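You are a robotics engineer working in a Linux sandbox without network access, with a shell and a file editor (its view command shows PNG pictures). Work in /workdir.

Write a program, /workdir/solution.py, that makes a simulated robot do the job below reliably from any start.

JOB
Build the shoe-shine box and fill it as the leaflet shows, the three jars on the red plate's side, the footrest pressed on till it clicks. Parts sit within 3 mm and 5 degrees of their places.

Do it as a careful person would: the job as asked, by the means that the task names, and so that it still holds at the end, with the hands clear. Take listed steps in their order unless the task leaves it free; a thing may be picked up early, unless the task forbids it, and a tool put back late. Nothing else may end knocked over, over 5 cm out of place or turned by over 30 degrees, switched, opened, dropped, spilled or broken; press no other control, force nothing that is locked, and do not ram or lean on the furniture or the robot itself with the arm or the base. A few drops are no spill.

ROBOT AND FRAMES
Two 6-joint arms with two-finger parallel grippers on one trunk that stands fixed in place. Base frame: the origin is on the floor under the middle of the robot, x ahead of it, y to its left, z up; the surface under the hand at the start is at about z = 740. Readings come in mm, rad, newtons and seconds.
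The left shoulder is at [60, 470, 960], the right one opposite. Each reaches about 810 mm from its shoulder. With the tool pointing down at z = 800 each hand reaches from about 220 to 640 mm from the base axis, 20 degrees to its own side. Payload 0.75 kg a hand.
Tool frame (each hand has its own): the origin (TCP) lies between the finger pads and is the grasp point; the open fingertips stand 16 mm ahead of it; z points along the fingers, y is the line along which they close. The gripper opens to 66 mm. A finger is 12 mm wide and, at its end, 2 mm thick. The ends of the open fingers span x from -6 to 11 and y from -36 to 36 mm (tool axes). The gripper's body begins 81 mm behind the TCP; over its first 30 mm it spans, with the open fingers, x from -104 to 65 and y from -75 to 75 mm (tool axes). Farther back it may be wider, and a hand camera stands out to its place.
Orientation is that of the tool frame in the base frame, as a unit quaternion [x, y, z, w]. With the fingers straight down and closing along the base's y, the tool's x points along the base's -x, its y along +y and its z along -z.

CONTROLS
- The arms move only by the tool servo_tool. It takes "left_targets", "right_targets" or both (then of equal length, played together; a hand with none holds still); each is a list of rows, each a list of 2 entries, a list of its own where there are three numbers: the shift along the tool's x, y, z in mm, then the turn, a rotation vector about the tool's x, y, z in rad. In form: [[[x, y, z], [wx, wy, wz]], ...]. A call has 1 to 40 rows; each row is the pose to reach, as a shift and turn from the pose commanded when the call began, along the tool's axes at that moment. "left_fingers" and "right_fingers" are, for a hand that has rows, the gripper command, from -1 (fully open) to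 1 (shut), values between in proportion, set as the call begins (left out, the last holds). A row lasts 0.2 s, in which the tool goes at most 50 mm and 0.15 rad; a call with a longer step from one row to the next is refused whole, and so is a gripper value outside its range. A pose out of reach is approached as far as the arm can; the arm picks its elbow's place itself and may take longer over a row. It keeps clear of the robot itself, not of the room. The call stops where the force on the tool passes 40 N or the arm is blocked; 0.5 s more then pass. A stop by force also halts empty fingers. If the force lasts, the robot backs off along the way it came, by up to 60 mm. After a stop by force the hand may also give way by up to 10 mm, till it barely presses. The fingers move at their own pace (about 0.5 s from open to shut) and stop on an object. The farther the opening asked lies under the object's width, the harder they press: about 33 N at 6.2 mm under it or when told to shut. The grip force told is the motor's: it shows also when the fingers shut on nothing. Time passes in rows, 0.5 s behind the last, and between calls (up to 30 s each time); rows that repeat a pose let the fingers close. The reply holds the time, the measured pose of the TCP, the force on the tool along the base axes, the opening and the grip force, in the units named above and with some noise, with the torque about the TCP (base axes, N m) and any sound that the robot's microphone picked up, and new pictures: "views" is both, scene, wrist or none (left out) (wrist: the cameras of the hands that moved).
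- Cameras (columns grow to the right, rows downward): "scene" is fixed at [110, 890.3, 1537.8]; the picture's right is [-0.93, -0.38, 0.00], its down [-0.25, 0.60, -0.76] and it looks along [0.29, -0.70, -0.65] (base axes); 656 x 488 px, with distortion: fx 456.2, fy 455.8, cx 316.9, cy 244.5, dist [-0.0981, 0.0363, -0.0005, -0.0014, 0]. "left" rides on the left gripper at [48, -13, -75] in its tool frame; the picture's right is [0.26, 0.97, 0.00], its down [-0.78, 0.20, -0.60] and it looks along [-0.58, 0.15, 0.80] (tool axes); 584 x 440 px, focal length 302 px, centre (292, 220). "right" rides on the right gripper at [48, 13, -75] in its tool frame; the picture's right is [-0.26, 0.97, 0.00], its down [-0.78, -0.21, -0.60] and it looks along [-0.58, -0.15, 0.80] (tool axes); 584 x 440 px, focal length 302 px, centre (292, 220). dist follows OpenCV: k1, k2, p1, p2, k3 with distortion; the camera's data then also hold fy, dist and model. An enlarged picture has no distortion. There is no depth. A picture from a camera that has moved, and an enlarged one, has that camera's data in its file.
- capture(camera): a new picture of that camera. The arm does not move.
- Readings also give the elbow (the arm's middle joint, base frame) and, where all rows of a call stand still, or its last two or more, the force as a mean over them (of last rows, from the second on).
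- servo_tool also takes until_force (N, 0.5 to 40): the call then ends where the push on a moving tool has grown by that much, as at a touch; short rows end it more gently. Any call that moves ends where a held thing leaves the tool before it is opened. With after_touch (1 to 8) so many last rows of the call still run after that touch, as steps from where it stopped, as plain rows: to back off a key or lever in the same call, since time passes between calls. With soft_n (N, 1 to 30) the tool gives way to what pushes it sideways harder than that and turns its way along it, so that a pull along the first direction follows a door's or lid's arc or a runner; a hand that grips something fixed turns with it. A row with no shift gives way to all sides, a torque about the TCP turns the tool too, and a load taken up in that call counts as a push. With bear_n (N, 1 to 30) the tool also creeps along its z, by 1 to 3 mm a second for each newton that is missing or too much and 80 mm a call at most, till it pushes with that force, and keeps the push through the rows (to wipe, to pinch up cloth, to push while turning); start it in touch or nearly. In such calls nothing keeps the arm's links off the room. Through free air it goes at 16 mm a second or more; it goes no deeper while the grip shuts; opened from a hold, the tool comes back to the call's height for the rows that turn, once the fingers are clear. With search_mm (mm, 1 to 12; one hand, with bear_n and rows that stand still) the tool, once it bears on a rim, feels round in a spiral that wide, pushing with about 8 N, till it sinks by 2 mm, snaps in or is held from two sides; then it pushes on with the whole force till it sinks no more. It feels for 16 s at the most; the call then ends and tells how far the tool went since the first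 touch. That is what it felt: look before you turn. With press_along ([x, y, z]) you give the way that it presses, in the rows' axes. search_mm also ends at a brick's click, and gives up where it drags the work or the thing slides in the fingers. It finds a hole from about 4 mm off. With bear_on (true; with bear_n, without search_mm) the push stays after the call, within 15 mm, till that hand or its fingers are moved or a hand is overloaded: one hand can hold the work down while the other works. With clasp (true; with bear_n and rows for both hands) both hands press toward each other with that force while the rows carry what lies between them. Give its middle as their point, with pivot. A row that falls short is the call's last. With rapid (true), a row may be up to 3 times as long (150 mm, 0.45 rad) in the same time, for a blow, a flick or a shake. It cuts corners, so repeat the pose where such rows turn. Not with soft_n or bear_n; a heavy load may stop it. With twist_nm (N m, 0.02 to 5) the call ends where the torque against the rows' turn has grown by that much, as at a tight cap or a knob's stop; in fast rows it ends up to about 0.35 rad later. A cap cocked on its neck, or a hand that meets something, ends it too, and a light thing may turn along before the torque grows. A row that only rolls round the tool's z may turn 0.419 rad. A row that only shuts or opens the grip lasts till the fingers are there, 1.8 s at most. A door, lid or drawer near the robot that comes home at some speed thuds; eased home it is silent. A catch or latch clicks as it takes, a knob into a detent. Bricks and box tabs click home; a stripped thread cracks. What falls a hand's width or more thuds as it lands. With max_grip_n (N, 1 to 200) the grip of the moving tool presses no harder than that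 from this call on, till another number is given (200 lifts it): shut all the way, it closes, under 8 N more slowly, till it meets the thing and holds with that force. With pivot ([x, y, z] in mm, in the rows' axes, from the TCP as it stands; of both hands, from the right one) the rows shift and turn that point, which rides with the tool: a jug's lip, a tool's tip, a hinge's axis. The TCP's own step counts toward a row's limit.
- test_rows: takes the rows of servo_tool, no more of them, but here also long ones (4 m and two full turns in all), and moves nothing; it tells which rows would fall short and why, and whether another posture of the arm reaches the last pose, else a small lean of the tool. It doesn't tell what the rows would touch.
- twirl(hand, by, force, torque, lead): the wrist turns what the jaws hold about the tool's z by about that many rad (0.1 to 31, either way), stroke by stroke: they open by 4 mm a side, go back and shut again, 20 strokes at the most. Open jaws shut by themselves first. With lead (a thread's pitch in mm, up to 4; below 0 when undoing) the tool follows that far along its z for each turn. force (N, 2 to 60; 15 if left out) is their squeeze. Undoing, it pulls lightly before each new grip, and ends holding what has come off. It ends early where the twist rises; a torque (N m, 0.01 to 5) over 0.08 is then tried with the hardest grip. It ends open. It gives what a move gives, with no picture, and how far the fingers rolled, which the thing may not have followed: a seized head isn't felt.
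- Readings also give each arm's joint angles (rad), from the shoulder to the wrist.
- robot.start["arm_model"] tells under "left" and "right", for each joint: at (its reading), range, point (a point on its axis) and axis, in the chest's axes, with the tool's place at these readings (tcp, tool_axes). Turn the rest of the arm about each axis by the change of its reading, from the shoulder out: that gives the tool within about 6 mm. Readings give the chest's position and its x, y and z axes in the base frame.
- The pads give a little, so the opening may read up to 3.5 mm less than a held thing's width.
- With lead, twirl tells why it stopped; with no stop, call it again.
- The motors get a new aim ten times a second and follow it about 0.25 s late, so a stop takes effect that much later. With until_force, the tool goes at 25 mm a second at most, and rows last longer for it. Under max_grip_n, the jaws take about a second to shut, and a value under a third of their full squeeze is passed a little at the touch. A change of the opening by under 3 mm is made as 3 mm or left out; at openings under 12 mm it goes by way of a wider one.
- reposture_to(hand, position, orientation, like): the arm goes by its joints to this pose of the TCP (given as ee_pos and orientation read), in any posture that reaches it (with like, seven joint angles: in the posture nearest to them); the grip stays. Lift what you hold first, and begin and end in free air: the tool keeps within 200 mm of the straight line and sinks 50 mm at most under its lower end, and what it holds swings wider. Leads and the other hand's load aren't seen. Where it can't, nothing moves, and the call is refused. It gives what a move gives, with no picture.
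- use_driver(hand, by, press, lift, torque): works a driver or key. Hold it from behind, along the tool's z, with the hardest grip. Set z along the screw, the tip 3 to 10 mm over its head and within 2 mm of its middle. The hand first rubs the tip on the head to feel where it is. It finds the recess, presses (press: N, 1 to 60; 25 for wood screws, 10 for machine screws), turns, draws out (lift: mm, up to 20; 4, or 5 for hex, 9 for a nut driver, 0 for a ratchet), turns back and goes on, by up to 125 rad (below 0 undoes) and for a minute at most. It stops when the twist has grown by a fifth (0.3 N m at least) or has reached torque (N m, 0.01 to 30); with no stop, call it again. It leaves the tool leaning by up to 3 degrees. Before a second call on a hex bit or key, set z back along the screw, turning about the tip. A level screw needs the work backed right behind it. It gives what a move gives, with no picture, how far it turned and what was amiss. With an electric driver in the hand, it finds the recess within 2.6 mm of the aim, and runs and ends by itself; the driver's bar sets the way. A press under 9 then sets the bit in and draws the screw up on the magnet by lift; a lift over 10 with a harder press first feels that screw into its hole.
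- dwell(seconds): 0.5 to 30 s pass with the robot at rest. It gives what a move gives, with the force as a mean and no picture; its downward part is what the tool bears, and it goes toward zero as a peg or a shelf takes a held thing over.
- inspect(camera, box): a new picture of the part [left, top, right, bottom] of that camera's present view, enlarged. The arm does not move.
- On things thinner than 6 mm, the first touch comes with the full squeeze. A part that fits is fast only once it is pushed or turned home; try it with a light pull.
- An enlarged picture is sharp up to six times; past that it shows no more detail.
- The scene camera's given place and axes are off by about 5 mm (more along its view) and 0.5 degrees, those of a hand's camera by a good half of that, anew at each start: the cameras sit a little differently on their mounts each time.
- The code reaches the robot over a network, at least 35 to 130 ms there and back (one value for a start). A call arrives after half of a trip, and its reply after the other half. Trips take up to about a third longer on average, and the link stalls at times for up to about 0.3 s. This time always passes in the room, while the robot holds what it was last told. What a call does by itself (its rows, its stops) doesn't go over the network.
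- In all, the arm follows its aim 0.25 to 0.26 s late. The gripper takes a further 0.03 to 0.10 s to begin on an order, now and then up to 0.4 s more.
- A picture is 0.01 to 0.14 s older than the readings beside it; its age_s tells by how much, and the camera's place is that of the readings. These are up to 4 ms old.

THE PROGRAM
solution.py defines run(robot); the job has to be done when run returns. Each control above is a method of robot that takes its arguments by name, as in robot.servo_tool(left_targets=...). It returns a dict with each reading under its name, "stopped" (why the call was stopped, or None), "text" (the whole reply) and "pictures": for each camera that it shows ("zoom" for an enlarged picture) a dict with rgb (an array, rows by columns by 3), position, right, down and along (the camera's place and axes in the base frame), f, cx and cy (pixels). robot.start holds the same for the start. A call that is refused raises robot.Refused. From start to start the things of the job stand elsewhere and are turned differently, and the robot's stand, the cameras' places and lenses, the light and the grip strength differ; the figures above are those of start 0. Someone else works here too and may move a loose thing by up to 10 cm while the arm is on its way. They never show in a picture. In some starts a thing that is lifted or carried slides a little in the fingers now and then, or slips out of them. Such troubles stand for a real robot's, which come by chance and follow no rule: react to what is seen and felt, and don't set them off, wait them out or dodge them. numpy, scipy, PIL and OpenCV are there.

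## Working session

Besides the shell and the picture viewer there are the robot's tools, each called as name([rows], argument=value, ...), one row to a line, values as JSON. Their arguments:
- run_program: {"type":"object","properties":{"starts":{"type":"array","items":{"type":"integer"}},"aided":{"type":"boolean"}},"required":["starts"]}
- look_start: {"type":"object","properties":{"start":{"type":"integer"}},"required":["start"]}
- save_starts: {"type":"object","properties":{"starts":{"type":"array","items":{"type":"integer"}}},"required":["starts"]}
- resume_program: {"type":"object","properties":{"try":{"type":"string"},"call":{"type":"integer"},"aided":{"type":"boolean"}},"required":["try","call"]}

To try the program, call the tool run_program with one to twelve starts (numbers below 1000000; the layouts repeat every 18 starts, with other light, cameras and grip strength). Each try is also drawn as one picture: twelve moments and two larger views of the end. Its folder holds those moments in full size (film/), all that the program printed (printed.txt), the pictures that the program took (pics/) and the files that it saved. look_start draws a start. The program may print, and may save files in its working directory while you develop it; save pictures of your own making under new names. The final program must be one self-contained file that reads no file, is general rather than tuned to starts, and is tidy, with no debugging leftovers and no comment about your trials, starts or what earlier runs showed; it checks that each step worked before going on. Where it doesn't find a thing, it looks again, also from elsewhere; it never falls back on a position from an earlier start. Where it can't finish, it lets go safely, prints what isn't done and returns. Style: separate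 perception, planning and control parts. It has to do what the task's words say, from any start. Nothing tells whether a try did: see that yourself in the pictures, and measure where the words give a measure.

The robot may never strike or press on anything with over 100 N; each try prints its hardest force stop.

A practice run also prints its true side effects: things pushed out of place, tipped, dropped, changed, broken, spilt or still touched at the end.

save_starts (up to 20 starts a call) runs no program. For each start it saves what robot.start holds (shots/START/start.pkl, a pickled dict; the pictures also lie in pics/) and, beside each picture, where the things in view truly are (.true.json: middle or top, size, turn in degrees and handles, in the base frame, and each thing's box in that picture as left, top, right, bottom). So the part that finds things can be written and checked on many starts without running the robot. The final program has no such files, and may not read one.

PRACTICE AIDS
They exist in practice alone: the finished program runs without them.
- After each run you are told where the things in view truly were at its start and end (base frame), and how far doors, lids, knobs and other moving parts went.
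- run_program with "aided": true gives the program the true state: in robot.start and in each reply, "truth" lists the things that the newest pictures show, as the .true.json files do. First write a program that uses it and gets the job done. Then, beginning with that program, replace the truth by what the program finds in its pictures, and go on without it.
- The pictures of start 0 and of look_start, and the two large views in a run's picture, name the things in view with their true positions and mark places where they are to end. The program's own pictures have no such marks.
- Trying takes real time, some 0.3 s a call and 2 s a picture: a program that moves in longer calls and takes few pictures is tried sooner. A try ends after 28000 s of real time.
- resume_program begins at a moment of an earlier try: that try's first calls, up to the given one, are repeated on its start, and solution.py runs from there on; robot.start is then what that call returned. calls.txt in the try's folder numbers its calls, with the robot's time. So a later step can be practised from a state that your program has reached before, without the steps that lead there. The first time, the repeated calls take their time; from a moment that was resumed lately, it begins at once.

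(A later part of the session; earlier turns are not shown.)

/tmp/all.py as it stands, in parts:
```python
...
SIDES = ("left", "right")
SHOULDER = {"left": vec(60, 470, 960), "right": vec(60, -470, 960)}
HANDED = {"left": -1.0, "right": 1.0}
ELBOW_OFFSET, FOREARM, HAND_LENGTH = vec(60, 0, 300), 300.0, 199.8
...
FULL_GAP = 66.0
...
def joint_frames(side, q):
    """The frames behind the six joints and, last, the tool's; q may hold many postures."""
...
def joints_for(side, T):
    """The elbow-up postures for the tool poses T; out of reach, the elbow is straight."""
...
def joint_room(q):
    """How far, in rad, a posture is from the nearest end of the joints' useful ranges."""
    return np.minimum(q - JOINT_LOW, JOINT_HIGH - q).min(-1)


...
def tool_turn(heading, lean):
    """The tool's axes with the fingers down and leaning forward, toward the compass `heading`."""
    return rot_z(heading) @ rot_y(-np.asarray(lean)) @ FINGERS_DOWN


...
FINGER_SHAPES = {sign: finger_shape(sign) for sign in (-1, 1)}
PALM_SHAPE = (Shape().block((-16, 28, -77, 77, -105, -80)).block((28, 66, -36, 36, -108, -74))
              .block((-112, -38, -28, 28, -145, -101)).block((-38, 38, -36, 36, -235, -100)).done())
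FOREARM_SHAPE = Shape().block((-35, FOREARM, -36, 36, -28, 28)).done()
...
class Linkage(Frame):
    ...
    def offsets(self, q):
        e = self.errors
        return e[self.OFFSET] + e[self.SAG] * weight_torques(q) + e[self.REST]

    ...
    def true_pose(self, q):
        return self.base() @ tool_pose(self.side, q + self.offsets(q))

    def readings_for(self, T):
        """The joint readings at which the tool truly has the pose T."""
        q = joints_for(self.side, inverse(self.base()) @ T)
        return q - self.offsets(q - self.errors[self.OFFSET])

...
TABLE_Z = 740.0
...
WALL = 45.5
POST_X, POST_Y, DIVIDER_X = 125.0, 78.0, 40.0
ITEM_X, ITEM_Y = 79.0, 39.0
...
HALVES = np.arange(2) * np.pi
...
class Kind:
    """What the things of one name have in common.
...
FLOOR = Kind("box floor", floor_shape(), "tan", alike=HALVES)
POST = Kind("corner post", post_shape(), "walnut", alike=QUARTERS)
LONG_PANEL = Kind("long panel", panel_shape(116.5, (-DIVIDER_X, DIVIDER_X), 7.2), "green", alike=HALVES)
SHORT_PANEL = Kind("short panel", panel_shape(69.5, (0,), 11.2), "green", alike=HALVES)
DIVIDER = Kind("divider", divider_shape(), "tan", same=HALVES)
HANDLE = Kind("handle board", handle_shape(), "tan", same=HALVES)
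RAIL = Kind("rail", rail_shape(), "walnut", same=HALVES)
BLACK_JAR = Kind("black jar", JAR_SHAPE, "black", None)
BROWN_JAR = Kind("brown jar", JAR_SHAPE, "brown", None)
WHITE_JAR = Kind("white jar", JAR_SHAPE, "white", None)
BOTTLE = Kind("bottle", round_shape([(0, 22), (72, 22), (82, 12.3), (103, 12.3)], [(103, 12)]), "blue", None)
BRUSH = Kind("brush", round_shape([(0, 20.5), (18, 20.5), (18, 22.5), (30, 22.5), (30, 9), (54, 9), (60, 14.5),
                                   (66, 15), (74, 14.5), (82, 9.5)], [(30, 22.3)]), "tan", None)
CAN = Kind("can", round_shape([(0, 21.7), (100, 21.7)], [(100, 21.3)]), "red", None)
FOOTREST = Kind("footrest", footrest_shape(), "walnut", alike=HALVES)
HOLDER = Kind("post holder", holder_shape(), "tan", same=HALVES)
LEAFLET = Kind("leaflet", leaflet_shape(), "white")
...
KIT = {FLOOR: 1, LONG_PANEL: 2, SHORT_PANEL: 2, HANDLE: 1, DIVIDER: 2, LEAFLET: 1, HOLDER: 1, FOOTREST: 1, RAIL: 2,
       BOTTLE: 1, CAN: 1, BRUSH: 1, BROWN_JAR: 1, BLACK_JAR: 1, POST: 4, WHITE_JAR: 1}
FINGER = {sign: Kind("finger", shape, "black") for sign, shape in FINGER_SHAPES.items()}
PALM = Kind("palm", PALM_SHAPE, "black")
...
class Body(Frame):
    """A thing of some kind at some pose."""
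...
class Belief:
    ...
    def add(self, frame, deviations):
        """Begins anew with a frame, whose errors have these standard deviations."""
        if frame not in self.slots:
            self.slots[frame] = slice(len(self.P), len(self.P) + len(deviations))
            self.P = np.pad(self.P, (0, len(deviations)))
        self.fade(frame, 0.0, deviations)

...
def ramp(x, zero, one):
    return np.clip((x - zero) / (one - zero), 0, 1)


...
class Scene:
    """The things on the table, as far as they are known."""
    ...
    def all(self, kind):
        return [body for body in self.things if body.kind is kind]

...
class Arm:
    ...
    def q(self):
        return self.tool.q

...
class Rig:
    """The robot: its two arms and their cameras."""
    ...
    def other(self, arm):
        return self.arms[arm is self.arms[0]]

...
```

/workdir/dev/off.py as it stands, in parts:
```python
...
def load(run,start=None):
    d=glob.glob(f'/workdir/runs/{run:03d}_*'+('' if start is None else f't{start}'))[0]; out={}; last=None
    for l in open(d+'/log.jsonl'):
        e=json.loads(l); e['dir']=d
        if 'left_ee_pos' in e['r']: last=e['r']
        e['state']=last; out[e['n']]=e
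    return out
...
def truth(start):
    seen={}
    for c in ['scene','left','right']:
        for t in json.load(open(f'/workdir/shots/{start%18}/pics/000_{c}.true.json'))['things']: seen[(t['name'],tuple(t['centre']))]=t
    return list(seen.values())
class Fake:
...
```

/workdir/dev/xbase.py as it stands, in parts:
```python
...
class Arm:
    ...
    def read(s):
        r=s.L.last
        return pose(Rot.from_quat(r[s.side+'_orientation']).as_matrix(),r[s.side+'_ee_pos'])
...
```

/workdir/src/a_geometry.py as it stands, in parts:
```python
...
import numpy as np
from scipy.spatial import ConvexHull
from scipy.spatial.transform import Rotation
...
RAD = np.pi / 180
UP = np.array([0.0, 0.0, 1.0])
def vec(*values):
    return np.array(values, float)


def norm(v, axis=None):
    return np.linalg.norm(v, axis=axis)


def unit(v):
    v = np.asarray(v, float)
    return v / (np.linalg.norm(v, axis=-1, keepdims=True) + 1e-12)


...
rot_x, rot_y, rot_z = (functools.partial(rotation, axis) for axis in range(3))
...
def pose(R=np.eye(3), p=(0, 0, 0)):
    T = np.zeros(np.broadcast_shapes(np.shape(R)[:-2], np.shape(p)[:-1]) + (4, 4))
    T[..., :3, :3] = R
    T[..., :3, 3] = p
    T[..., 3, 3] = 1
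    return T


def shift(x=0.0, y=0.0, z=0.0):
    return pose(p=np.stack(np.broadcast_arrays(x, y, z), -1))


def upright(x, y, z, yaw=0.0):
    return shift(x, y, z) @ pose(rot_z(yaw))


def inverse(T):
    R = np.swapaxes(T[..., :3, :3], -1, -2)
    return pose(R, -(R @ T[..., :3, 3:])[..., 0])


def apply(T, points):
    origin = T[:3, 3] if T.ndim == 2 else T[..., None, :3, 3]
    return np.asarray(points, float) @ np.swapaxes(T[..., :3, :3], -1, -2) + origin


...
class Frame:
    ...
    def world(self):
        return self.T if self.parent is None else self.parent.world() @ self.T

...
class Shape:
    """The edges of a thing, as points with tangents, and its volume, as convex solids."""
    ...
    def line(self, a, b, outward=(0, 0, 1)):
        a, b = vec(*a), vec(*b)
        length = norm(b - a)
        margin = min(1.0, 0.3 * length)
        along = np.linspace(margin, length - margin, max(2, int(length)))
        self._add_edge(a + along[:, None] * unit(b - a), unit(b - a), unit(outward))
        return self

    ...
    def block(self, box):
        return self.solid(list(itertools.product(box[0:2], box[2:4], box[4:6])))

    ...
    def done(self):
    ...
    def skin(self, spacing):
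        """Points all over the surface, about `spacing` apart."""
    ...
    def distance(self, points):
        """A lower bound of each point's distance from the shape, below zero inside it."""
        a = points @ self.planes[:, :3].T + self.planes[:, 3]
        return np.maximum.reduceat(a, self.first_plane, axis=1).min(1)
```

```bash
cd /workdir
cat > src/g_grasps.py <<'E'


# ======================================================================================
# Planning: where things belong, and how they can be held
# ======================================================================================

class Goal:
    """A place in the box, in the floor's frame; a thing goes into it from `rise` mm above."""

    def __init__(self, kind, x, y, z, yaw, rise):
        self.kind, self.T, self.rise = kind, upright(x, y, z, yaw * RAD), rise
        self.body = None


def leaflet_steps():
    """The leaflet's steps in their order; within a step the order is free."""
    corners = ((-1, -1), (1, -1), (1, 1), (-1, 1))
    return [
        [Goal(POST, sx * POST_X, sy * POST_Y, 0, 90 * k, 12) for k, (sx, sy) in enumerate(corners)],
        [Goal(LONG_PANEL, 0, s * POST_Y, 0, 90 + 90 * s, 46) for s in (-1, 1)],
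        [Goal(SHORT_PANEL, s * POST_X, 0, 0, 90 * s, 46) for s in (-1, 1)],
        [Goal(DIVIDER, s * DIVIDER_X, 0, 0, 90, WALL) for s in (-1, 1)],
        [Goal(HANDLE, 0, 0, 0, 0, WALL)],
        [Goal(RAIL, s * POST_X, 0, 46, 90, 12) for s in (-1, 1)],
        [Goal(kind, s * ITEM_X, -ITEM_Y, 0, 0, WALL) for s, kind in ((0, BROWN_JAR), (-1, BLACK_JAR), (1, WHITE_JAR))],
        [Goal(kind, s * ITEM_X, ITEM_Y, 0, 0, WALL) for s, kind in ((0, BRUSH), (-1, BOTTLE), (1, CAN))],
        [Goal(FOOTREST, 0, 0, 124, 0, 11)],
    ]


class Grasp:
    """A tool pose in a thing's frame, the thing's width there, and how unwelcome that hold is."""

    def __init__(self, T, width, cost=0.0):
        self.T, self.width, self.cost = T, width, cost
        self.opening = min(FULL_GAP, width + 13)


def pinches(point, closing, width, cost=0.0, ahead=0.0):
    """The grasps that close along an axis on a point, which lies `ahead` of the TCP."""
    y = unit(closing)
    z = unit(np.cross(y, np.cross(-UP, y))) if abs(y[2]) < 0.9 else vec(0, 1, 0)
    square_on = pose(np.c_[np.cross(y, z), y, z], point)
    return [Grasp(square_on @ pose(rot_y(pitch) @ rot_z(roll)) @ shift(z=-ahead), width, cost + ahead / 12)
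            for pitch in np.arange(24) * np.pi / 12 for roll in HALVES]


def board_pinches(places, thickness, z=33):
    grasps = []
    for x in places:
        grasps += pinches((x, 0, z), (0, 1, 0), thickness, (x / 55) ** 2)
        grasps += pinches((x, 0, WALL / 2), UP, WALL, 3 + (x / 55) ** 2, 17 - thickness / 2)
    return grasps


def round_pinches(*levels):
    return [grasp for z, width, cost, ahead in levels for grasp in pinches((0, 0, z), (0, 1, 0), width, cost, ahead)]


def all_pinches(kind):
    if kind is POST:
        return [grasp for closing in np.eye(3)[:2] for z, cost, ahead in ((26, 0, 0), (36, 0.5, 0), (12, 1, 0), (23, 0.5, 8))
                for grasp in pinches((0, 0, z), closing, 28, cost, ahead)]
    if kind is LONG_PANEL:
        return board_pinches((0, -22, 22, -58, 58, -75, 75, -92, 92), 10)
    if kind is SHORT_PANEL:
        return board_pinches((-18, 18, -33, 33, -48, 48), 10)
    if kind is DIVIDER:
        return board_pinches((20, 36, 52), 6)
    if kind is HANDLE:
        return [grasp for x, z, cost in ((0, 120, 0), (22, 118, 0.2), (45, 114, 0.7), (62, 105, 1.3), (62, 60, 2), (0, 30, 2))
                for grasp in pinches((x, 0, z), (0, 1, 0), 10, cost)] + board_pinches((105,), 10)
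    if kind is RAIL:
        return [grasp for x in (0, 25, 50) for ahead in (8, 13)
                for grasp in pinches((x, 0, 6), (0, 1, 0), 28, (x / 55) ** 2, ahead)]
    if kind is FOOTREST:
        return [grasp for x, width, cost in ((-18, 39, 0), (-60, 44, 2), (50, 56, 2)) for ahead in (0, 8)
                for grasp in pinches((x, 0, 16), (0, 1, 0), width, cost, ahead)]
    if kind is BOTTLE:
        return round_pinches((93, 24.6, 0, 0), (95, 24.6, 0, 10), (55, 44, 0.5, 0), (30, 44, 1, 0))
    if kind is CAN:
        return round_pinches((85, 43.4, 0, 0), (92, 43.4, 0, 10), (60, 43.4, 0.3, 0), (35, 43.4, 1, 0))
    if kind is BRUSH:
        return round_pinches((68, 30, 0, 0), (68, 30, 0, 10), (42, 18, 1, 0), (24, 45, 2, 8))
    return round_pinches((45, 46, 0, 0), (54, 47, 0.3, 0), (55, 47, 0, 10), (22, 46, 1, 0))


@functools.cache
def grasps_of(kind):
    """The grasps of a kind that leave room for the hand; its `same` turns give the others."""
    grasps = all_pinches(kind)
    poses, openings = np.array([g.T for g in grasps]), np.array([g.opening for g in grasps])
    room = Space([Body(kind)], ()).hand(poses, openings)
    return [grasp for grasp, free in zip(grasps, room) if free > 2.5]
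E
cat > src/h_planning.py <<'E'


# ======================================================================================
# Planning: room, routes, grasps and viewpoints
# ======================================================================================

FIXTURES = [Body(Kind(name, Shape().block(box).done(), "black")) for name, box in (
    ("table", (150, 1000, -900, 900, 600, TABLE_Z)), ("platform", (-200, 210, -800, 800, 600, 835)),
    ("trunk", (-200, 140, -330, 330, 600, 1600)))]
BACK_OFF = 45.0
HANDOVER_COST = 4.0
MEETING_PLACES = ((380, 0, 960), (380, 0, 1030))


@functools.cache
def skin_of(shape, spacing):
    return shape.skin(spacing)


class Space:
    """Tells how far, up to FAR mm, a hand, an arm or a thing is from some obstacles."""

    FAR = 25.0

    def __init__(self, obstacles, fixtures=FIXTURES):
        self.obstacles = [(inverse(body.world()), body.shape) for body in (*obstacles, *fixtures)]

    def shape(self, poses, shape, spacing):
        points = skin_of(shape, spacing)
        room = np.full(len(poses), self.FAR)
        for back, obstacle in self.obstacles:
            local = back @ poses
            half = (obstacle.high - obstacle.low) / 2 + self.FAR
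            reach = np.abs(local[:, :3, :3]) @ (shape.high - shape.middle)
            middles = local[:, :3, :3] @ shape.middle + local[:, :3, 3]
            near = np.flatnonzero((np.abs(middles - obstacle.middle) < half + reach).all(1))
            for some in np.array_split(near, len(near) // 100 + 1) if len(near) else ():
                cloud = apply(local[some], points)
                inside = (np.abs(cloud - obstacle.middle) < half).all(2)
                if inside.any():
                    distances = np.full(inside.shape, self.FAR)
                    distances[inside] = obstacle.distance(cloud[inside])
                    room[some] = np.minimum(room[some], distances.min(1))
        return room

    def hand(self, poses, gap):
        fingers = [self.shape(poses @ shift(y=sign * gap / 2), shape, 6) for sign, shape in FINGER_SHAPES.items()]
        return np.min(fingers + [self.shape(poses, PALM_SHAPE, 12) - 2], axis=0)

    def arm(self, arm, postures):
        """The room of an arm in these postures, with its fingers and its load as they are."""
        poses = arm.tool.true_pose(postures)
        forearm = joint_frames(arm.side, postures + arm.tool.offsets(postures))[2]
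        room = np.minimum(self.hand(poses, arm.gap), self.shape(forearm, FOREARM_SHAPE, 24) - 6)
        if arm.held is not None:
            room = np.minimum(room, self.shape(poses @ arm.held.T, arm.held.shape, 8))
        return room


def posture_cost(room):
    """How unwelcome a posture is that leaves the joints so little of their ranges."""
    return np.where(room > 0, 1.5 * ramp(room, 0.3, 0) ** 2, np.inf)


class Planner:
    def __init__(self, rig, scene):
        self.rig, self.scene = rig, scene
        self.rng = np.random.default_rng(0)

    def standing(self, but=None):
        """The things that are in neither hand."""
        return [b for b in self.scene.things if b is not but and all(b is not arm.held for arm in self.rig.arms)]

    def space(self, arm):
        """All that an arm can run into now."""
        return Space([b for b in self.scene.things if b is not arm.held] + self.rig.other(arm).bodies)

    def route(self, arm, goal, margin=14.0):
        """Postures that lead from the present one to `goal` with room to spare, or None."""
        space, ends = self.space(arm), np.array([arm.q, goal])
        end_room = space.arm(arm, ends)
        raised = arm.tool.readings_for(shift(z=vec(25, 60, 110, 170))[:, None] @ arm.tool.true_pose(ends)).reshape(-1, 6)
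        drawn = arm.tool.readings_for(arm.tool.true_pose(ends) @ shift(z=vec(-30, -80))[:, None]).reshape(-1, 6)
        share = self.rng.uniform(-0.1, 1.1, (70, 1))
        others = ends[0] + share * (ends[1] - ends[0]) + self.rng.normal(size=(70, 6)) * 0.22 - vec(0, 0.35, 0, 0, 0, 0)
        nodes = np.r_[raised, drawn, others]
        nodes = nodes[joint_room(nodes) > 0]
        nodes = np.r_[ends, nodes[space.arm(arm, nodes) > margin]] if len(nodes) else ends
        lengths = norm((nodes[:, None] - nodes) * vec(450, 450, 350, 180, 220, 120), 2) + 10
        checked = set()
        for _ in range(250):
            before = dijkstra(lengths, indices=1, return_predecessors=True)[1]
            if before[0] < 0:
                break
            path = [0]
            while path[-1] != 1:
                path.append(before[path[-1]])
            for i, j in zip(path, path[1:]):
                if (i, j) not in checked:
                    way = np.linspace(0, lengths[i, j], int(lengths[i, j] / 14) + 3)
                    needed = np.full(len(way), margin)
                    for node, gone in ((i, way), (j, way[::-1])):
                        if node < 2:
                            needed = np.minimum(needed, end_room[node] - 1.5 + 0.1 * gone)
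                    if (space.arm(arm, np.linspace(nodes[i], nodes[j], len(way))) < needed).any():
                        lengths[i, j] = lengths[j, i] = 0
                        break
                    checked.add((i, j))
            else:
                return nodes[path[1:]]
        return None

    def stop_costs(self, arm, place, grasps, rise, space):
        """For each grasp and `same` turn: what it costs to take or leave a thing at a place, going
        along the fingers with the hand open, and straight up or down by `rise` with it shut."""
        shape = place.shape[:1] + (len(grasps),)
        poses = (place[:, None] @ np.array([g.T for g in grasps])).reshape(-1, 4, 4)
        widths, openings = (np.tile([getattr(g, size) for g in grasps], len(place)) for size in ("width", "opening"))
        stations = [(poses, openings), (poses @ shift(z=-BACK_OFF), openings), (shift(z=rise + 12) @ poses, widths),
                    (poses @ shift(z=-BACK_OFF / 2), openings), (shift(z=rise / 2) @ poses, widths)]
        costs = posture_cost(np.min([joint_room(arm.tool.readings_for(T)) + slack
                                     for (T, _), slack in zip(stations, (-0.03, 0.03, 0))], axis=0))
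        costs[poses[:, 2, 2] > -0.25] = np.inf
        room = np.full(len(poses), Space.FAR)
        for T, gap in stations:
            live = np.flatnonzero(np.isfinite(costs) & (room > 1.5))
            room[live] = np.minimum(room[live], space.hand(T[live], gap[live]))
        costs += np.where(room > 1.5, 2 * ramp(room, 7, 1.5) ** 2, np.inf)
        return (costs + 2.5 * (1 + poses[:, 2, 2])).reshape(shape)

    def places(self, goal):
        return self.scene.all(FLOOR)[0].world() @ goal.T @ pose(rot_z(goal.kind.same))

    def placing_costs(self, arm, body, goal, grasps):
        """For each grasp, what it costs to put a thing in at its goal, and the pose that it gets."""
        places = self.places(goal)
        costs = self.stop_costs(arm, places, grasps, goal.rise, Space(self.standing(body)))
        return costs.min(0) + [g.cost for g in grasps], places[costs.argmin(0)]

    def meetings(self, giver, body, given, offered):
        """Yields, of the `offered` grasps in their order, those with which the other hand can take
        a thing from the giver's grasp, each with the giver's tool pose for that."""
        taker = self.rig.other(giver)
        hand = [Body(FINGER[sign], given.T @ shift(y=sign * gap / 2)) for sign in (-1, 1)
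                for gap in (given.width, given.opening)] + [Body(PALM, given.T)]
        turns = pose(rot_z(body.kind.same))
        offered = [Grasp(turn @ g.T, g.width, g.cost) for g in offered for turn in turns[::1 + len(turns) // 12]]
        facing = HANDED[giver.side] * vec(20, 45, 70, 95, 120) * RAD
        attitudes = tool_turn(facing[:, None], vec(10, 30, 50, 70, 90) * RAD)[:, :, None] @ rot_z(np.arange(12) * np.pi / 6)
        tools = (pose(attitudes.reshape(-1, 1, 3, 3), MEETING_PLACES) @ shift(*-apply(inverse(given.T), body.shape.middle))).reshape(-1, 4, 4)
        ease = joint_room(giver.tool.readings_for(tools))
        room = Space(self.standing(body))
        usable = ease > 0.1
        usable[usable] = np.minimum(room.hand(tools[usable], given.width),
                                    room.shape(tools[usable] @ inverse(given.T), body.shape, 8)) > 20
        tools, ease = tools[usable], ease[usable]
        for first in range(0, len(offered) if len(tools) else 0, 60):
            some = offered[first:first + 60]
            poses, openings = np.array([g.T for g in some]), np.array([g.opening for g in some])
            apart = np.minimum(*(Space(hand, ()).hand(poses @ shift(z=-back), openings) for back in (0, BACK_OFF / 2)))
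            for grasp in itertools.compress(some, apart > 7):
                taking = tools @ inverse(given.T) @ grasp.T
                both = np.min([ease] + [joint_room(taker.tool.readings_for(taking @ shift(z=-back)))
                                        for back in (0, BACK_OFF)], axis=0)
                for k in np.argsort(-both)[:4]:
                    if both[k] > 0.1 and room.hand(taking[k:k + 1], grasp.opening)[0] > 20:
                        yield grasp, tools[k]
                        break

    def onward(self, giver, body, given, finals, handovers):
        """The cheapest way on from a grasp by so many handovers: cost, next grasp, giver's tool pose."""
        taker = self.rig.other(giver)
        if handovers == 1:
            for grasp, tool in self.meetings(giver, body, given, finals[taker]):
                return HANDOVER_COST + grasp.cost, grasp, tool
        elif finals[giver]:
            between = sorted(grasps_of(body.kind), key=lambda g: g.cost)
            for grasp, tool in itertools.islice(self.meetings(giver, body, given, between), 0, 60, 3):
                rest = self.onward(taker, body, grasp, finals, 1)
                if rest is not None:
                    return HANDOVER_COST + grasp.cost + rest[0], grasp, tool
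        return None

    def final_costs(self, body, goal):
        return {arm: self.placing_costs(arm, body, goal, grasps_of(body.kind))[0] for arm in self.rig.arms}

    def finals(self, body, costs):
        """For each arm the grasps, cheapest first, with which it can put the thing in."""
        grasps = grasps_of(body.kind)
        return {arm: [Grasp(grasps[k].T, grasps[k].width, cost[k]) for k in np.argsort(cost) if cost[k] < np.inf]
                for arm, cost in costs.items()}

    def first_grasp(self, body, goal, barred=()):
        """The best way to pick a thing up for its goal: cost, arm and grasp; or None."""
        grasps, turns = grasps_of(body.kind), pose(rot_z(body.kind.same))
        final_costs, options = self.final_costs(body, goal), []
        for arm in self.rig.arms:
            costs = self.stop_costs(arm, body.world() @ turns, grasps, 30, Space(self.standing(body)))
            for k in np.flatnonzero(np.isfinite(costs.min(0))):
                grasp = Grasp(turns[costs[:, k].argmin()] @ grasps[k].T, grasps[k].width, grasps[k].cost)
                options.append((costs[:, k].min(), final_costs[arm][k], arm, grasp))
        best = min(((pick + place, arm, grasp) for pick, place, arm, grasp in options),
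                   key=lambda option: option[0], default=(np.inf,))
        finals = self.finals(body, final_costs)
        options.sort(key=lambda option: option[0] + option[3].cost)
        for handovers in (1, 2):
            for pick, _, arm, grasp in options[:12 if handovers == 1 else 4]:
                last = finals[self.rig.other(arm) if handovers == 1 else arm]
                if last and pick + grasp.cost + handovers * HANDOVER_COST + last[0].cost < best[0] - 0.3:
                    rest = self.onward(arm, body, grasp, finals, handovers)
                    if rest is not None and pick + grasp.cost + rest[0] < best[0]:
                        best = pick + grasp.cost + rest[0], arm, grasp
        return best if best[0] < np.inf else None
E
sed -i 's/^from scipy.spatial import ConvexHull/from scipy.sparse.csgraph import dijkstra\nfrom scipy.spatial import ConvexHull/' src/a_geometry.py
cat > dev/p1.py <<'E'
exec(open('/workdir/dev/off.py').read())
# goal feasibility in all layouts
st=pickle.load(open('shots/0/start.pkl','rb'))
for k in KIT:
    if k not in(FLOOR,LEAFLET,HOLDER): print(k.name,len(grasps_of(k)),end='; ')
print()
for lay in map(int,sys.argv[1:]):
    rig=Rig(Fake(st)); S=Scene(rig.belief); P=Planner(rig,S); t0=time.time()
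    t=[t for t in truth(lay) if t['name']=='box floor'][0]; F=Body(FLOOR,upright(*t['centre'][:2],760,t['yaw']*RAD)); S.things.append(F); line=[]
    for step in leaflet_steps():
        for g in step:
            b=Body(g.kind,g.T,F); c=P.final_costs(b,g); c=[min(v) for v in c.values()]; k=int(np.argmin(c))
            line.append('--' if c[k]>99 else 'LR'[k]+'%.0f'%min(c[k],9)); S.things.append(b)
        line.append('|')
    print('%2d'%lay,t['centre'][:2],t['yaw'],' '.join(line),'%.0fs'%(time.time()-t0),flush=True)
E
export OMP_NUM_THREADS=1 OPENBLAS_NUM_THREADS=1; python3 dev/p1.py 0 1 2 3 4 5 6 7 8 > /tmp/o1 & python3 dev/p1.py 9 10 11 12 13 14 15 16 17 >/tmp/o2; wait; cat /tmp/o1; tail -n +2 /tmp/o2
```

```text
long panel 566; short panel 466; handle board 160; divider 226; footrest 208; rail 220; bottle 148; can 174; brush 148; brown jar 192; black jar 192; corner post 384; white jar 192; 
 0 [455.0, 80.0] -90.0 L0 R0 R1 L0 | L0 L1 | L0 R0 | L0 L0 | L0 | L1 R1 | L1 L1 R2 | L1 L0 L2 | L0 | 5s
 1 [505.0, 80.0] -90.0 L0 R0 R3 L0 | L0 L2 | L0 R1 | L0 L1 | L0 | L1 R1 | L1 L1 R2 | -- L1 L2 | L0 | 4s
 2 [480.0, 93.0] -93.0 L0 R0 R2 L0 | L0 L1 | L0 R1 | L0 L0 | L0 | L1 R1 | L1 L1 R2 | -- L1 L2 | L0 | 5s
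 3 [459.0, 93.0] -93.0 L0 R0 R1 L0 | L0 L1 | L0 R0 | L0 L0 | L0 | L1 R1 | L1 L1 R2 | L1 L1 L1 | L0 | 5s
 4 [494.0, -16.0] -80.0 L0 R0 R1 L0 | R0 L3 | L0 R0 | L1 R0 | L1 | L1 R1 | R1 L2 R1 | -- L1 R2 | L0 | 4s
 5 [476.0, 136.0] -88.0 L0 L0 -- L0 | L0 L1 | L0 L1 | L0 L0 | L0 | L1 L1 | L1 L1 L2 | L0 L0 L1 | L0 | 5s
 6 [435.0, 77.0] -92.0 L0 R0 R1 L0 | L0 L1 | L0 R0 | L0 L0 | L0 | L1 R1 | L1 L1 R2 | L0 L0 L1 | L0 | 6s
 7 [438.0, -13.0] -92.0 L0 R0 R0 L0 | R0 R1 | L0 R0 | L0 R0 | R0 | L1 R1 | R1 L2 R2 | R3 L1 R0 | L0 | 6s
 8 [437.0, -53.0] -92.0 L0 R0 R0 L1 | R0 R1 | L0 R0 | R0 R0 | R0 | L1 R1 | R1 L2 R2 | R2 L1 R0 | R0 | 6s
 9 [457.0, 85.0] -95.0 L0 R0 R1 L0 | L0 L1 | L0 R0 | L0 L0 | L0 | L1 R1 | L1 L1 R2 | L1 L1 L2 | L0 | 5s
10 [501.0, -3.0] -88.0 L0 R0 R1 L1 | R0 L6 | L0 R0 | L1 R1 | L1 | L1 R1 | L1 L2 R1 | -- L2 R3 | L0 | 4s
11 [498.0, 134.0] -90.0 L0 L0 -- L0 | L0 L1 | L0 L1 | L0 L0 | L0 | L1 L1 | L1 L1 L3 | L1 L1 L2 | L0 | 4s
12 [484.0, 142.0] 81.0 L2 L0 L0 L0 | L1 L0 | L0 L0 | L0 L0 | L0 | L1 L1 | L1 -- L1 | L0 L0 L0 | L0 | 5s
13 [455.0, 30.0] -90.0 L0 R0 R0 L0 | L0 L1 | L0 R0 | L0 R1 | L0 | L1 R1 | L1 L2 R2 | -- L1 R2 | L0 | 5s
14 [500.0, 12.0] -84.0 L0 R0 R1 L0 | L0 L3 | L0 R0 | L1 R1 | L0 | L1 R1 | L1 L2 R1 | -- L1 R4 | L0 | 4s
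15 [446.0, -17.0] -96.0 L0 R0 R0 L0 | R0 R1 | L0 R0 | L0 R0 | R0 | L1 R1 | R1 L1 R2 | R3 L1 R0 | R0 | 5s
16 [509.0, 70.0] -93.0 L0 R0 R2 L0 | L0 L6 | L0 R1 | L0 L1 | L0 | L1 R1 | L1 L1 R2 | -- L1 L3 | L0 | 4s
17 [455.0, 80.0] -90.0 L0 R0 R1 L0 | L0 L1 | L0 R0 | L0 L0 | L0 | L1 R1 | L1 L1 R2 | L1 L0 L2 | L0 | 5s
```

```bash
cd /workdir && cat > dev/p2.py <<'E'
exec(open('/workdir/dev/off.py').read())
H,Ln,Ro=np.meshgrid(np.arange(-180,180,10),np.arange(0,70,3),np.arange(0,360,7.5)); R=tool_turn(H.ravel()*RAD,Ln.ravel()*RAD)@rot_z(Ro.ravel()*RAD); side_t=np.abs(np.arcsin(R[:,2,1]))/RAD
for lay,gi,z,w in [(l,(7,0),68,30) for l in (1,2,4,10,13,14,16)]+[(12,(6,0),55,47)]:
    t=[t for t in truth(lay) if t['name']=='box floor'][0]; F=Body(FLOOR,upright(*t['centre'][:2],760,t['yaw']*RAD)); st=leaflet_steps()
    sp=Space([Body(g.kind,g.T,F) for s in st[:6] for g in s]); c=apply(F.T@st[gi[0]][gi[1]].T,(0,0,z)); out=[]
    best={}
    for ahead in (0,10):
      T=pose(R,c)@shift(z=-ahead)
      for side in SIDES:
        d=norm(apply(T,[(0,0,-HAND_LENGTH)])[:,0]-SHOULDER[side],1); q=joints_for(side,T); q[:,2]=1
        ok=(d<612)&(joint_room(q)>0)&(side_t<22); ok[ok]=sp.hand(T[ok],w+8)>2.5
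        for lim in (1,8,15,21): best[lim]=min([best.get(lim,999)]+list(d[ok&(side_t<lim)]))
    rails=[(r['centre'][:2],r['yaw']) for r in truth(lay) if r['name']=='brown rail']
    print(lay,c.round(),{k:round(v) for k,v in best.items()},'front',round(t['centre'][0]-98),rails)
for lay in (5,11): print(lay,[(r['name'][:7],r['centre'][:2],r['yaw']) for r in truth(lay) if r['name'] in('brown rail','box floor')])
E
python3 dev/p2.py
```

```text
1 [544.  80. 828.] {1: 999, 8: 596, 15: 593, 21: 578} front 407 [([349.0, 306.0], -167.0), ([349.0, -68.0], -12.0)]
2 [519.  91. 828.] {1: 589, 8: 562, 15: 560, 21: 554} front 382 [([335.0, 298.0], 2.0), ([313.0, 60.0], 15.0)]
4 [532.  -9. 828.] {1: 999, 8: 999, 15: 999, 21: 999} front 396 [([316.0, 98.0], 16.0), ([323.0, -128.0], 6.0)]
10 [540.  -2. 828.] {1: 999, 8: 999, 15: 999, 21: 999} front 403 [([289.0, 135.0], -169.0), ([274.0, -95.0], -1.0)]
13 [494.  30. 828.] {1: 999, 8: 566, 15: 566, 21: 566} front 357 [([300.0, 201.0], -16.0), ([297.0, -15.0], 6.0)]
14 [539.  16. 828.] {1: 999, 8: 999, 15: 999, 21: 999} front 402 [([329.0, 205.0], 0.0), ([329.0, -69.0], -1.0)]
16 [548.  68. 828.] {1: 999, 8: 999, 15: 596, 21: 591} front 411 [([292.0, 322.0], -12.0), ([304.0, 110.0], 18.0)]
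12 [523. 136. 815.] {1: 573, 8: 561, 15: 552, 21: 548} front 386 [([278.0, 281.0], 2.0), ([272.0, 48.0], -1.0)]
5 [('box flo', [476.0, 136.0], -88.0), ('brown r', [308.0, 358.0], -19.0), ('brown r', [321.0, 97.0], 9.0)]
11 [('box flo', [498.0, 134.0], -90.0), ('brown r', [332.0, 267.0], -6.0), ('brown r', [336.0, 34.0], -162.0)]
```

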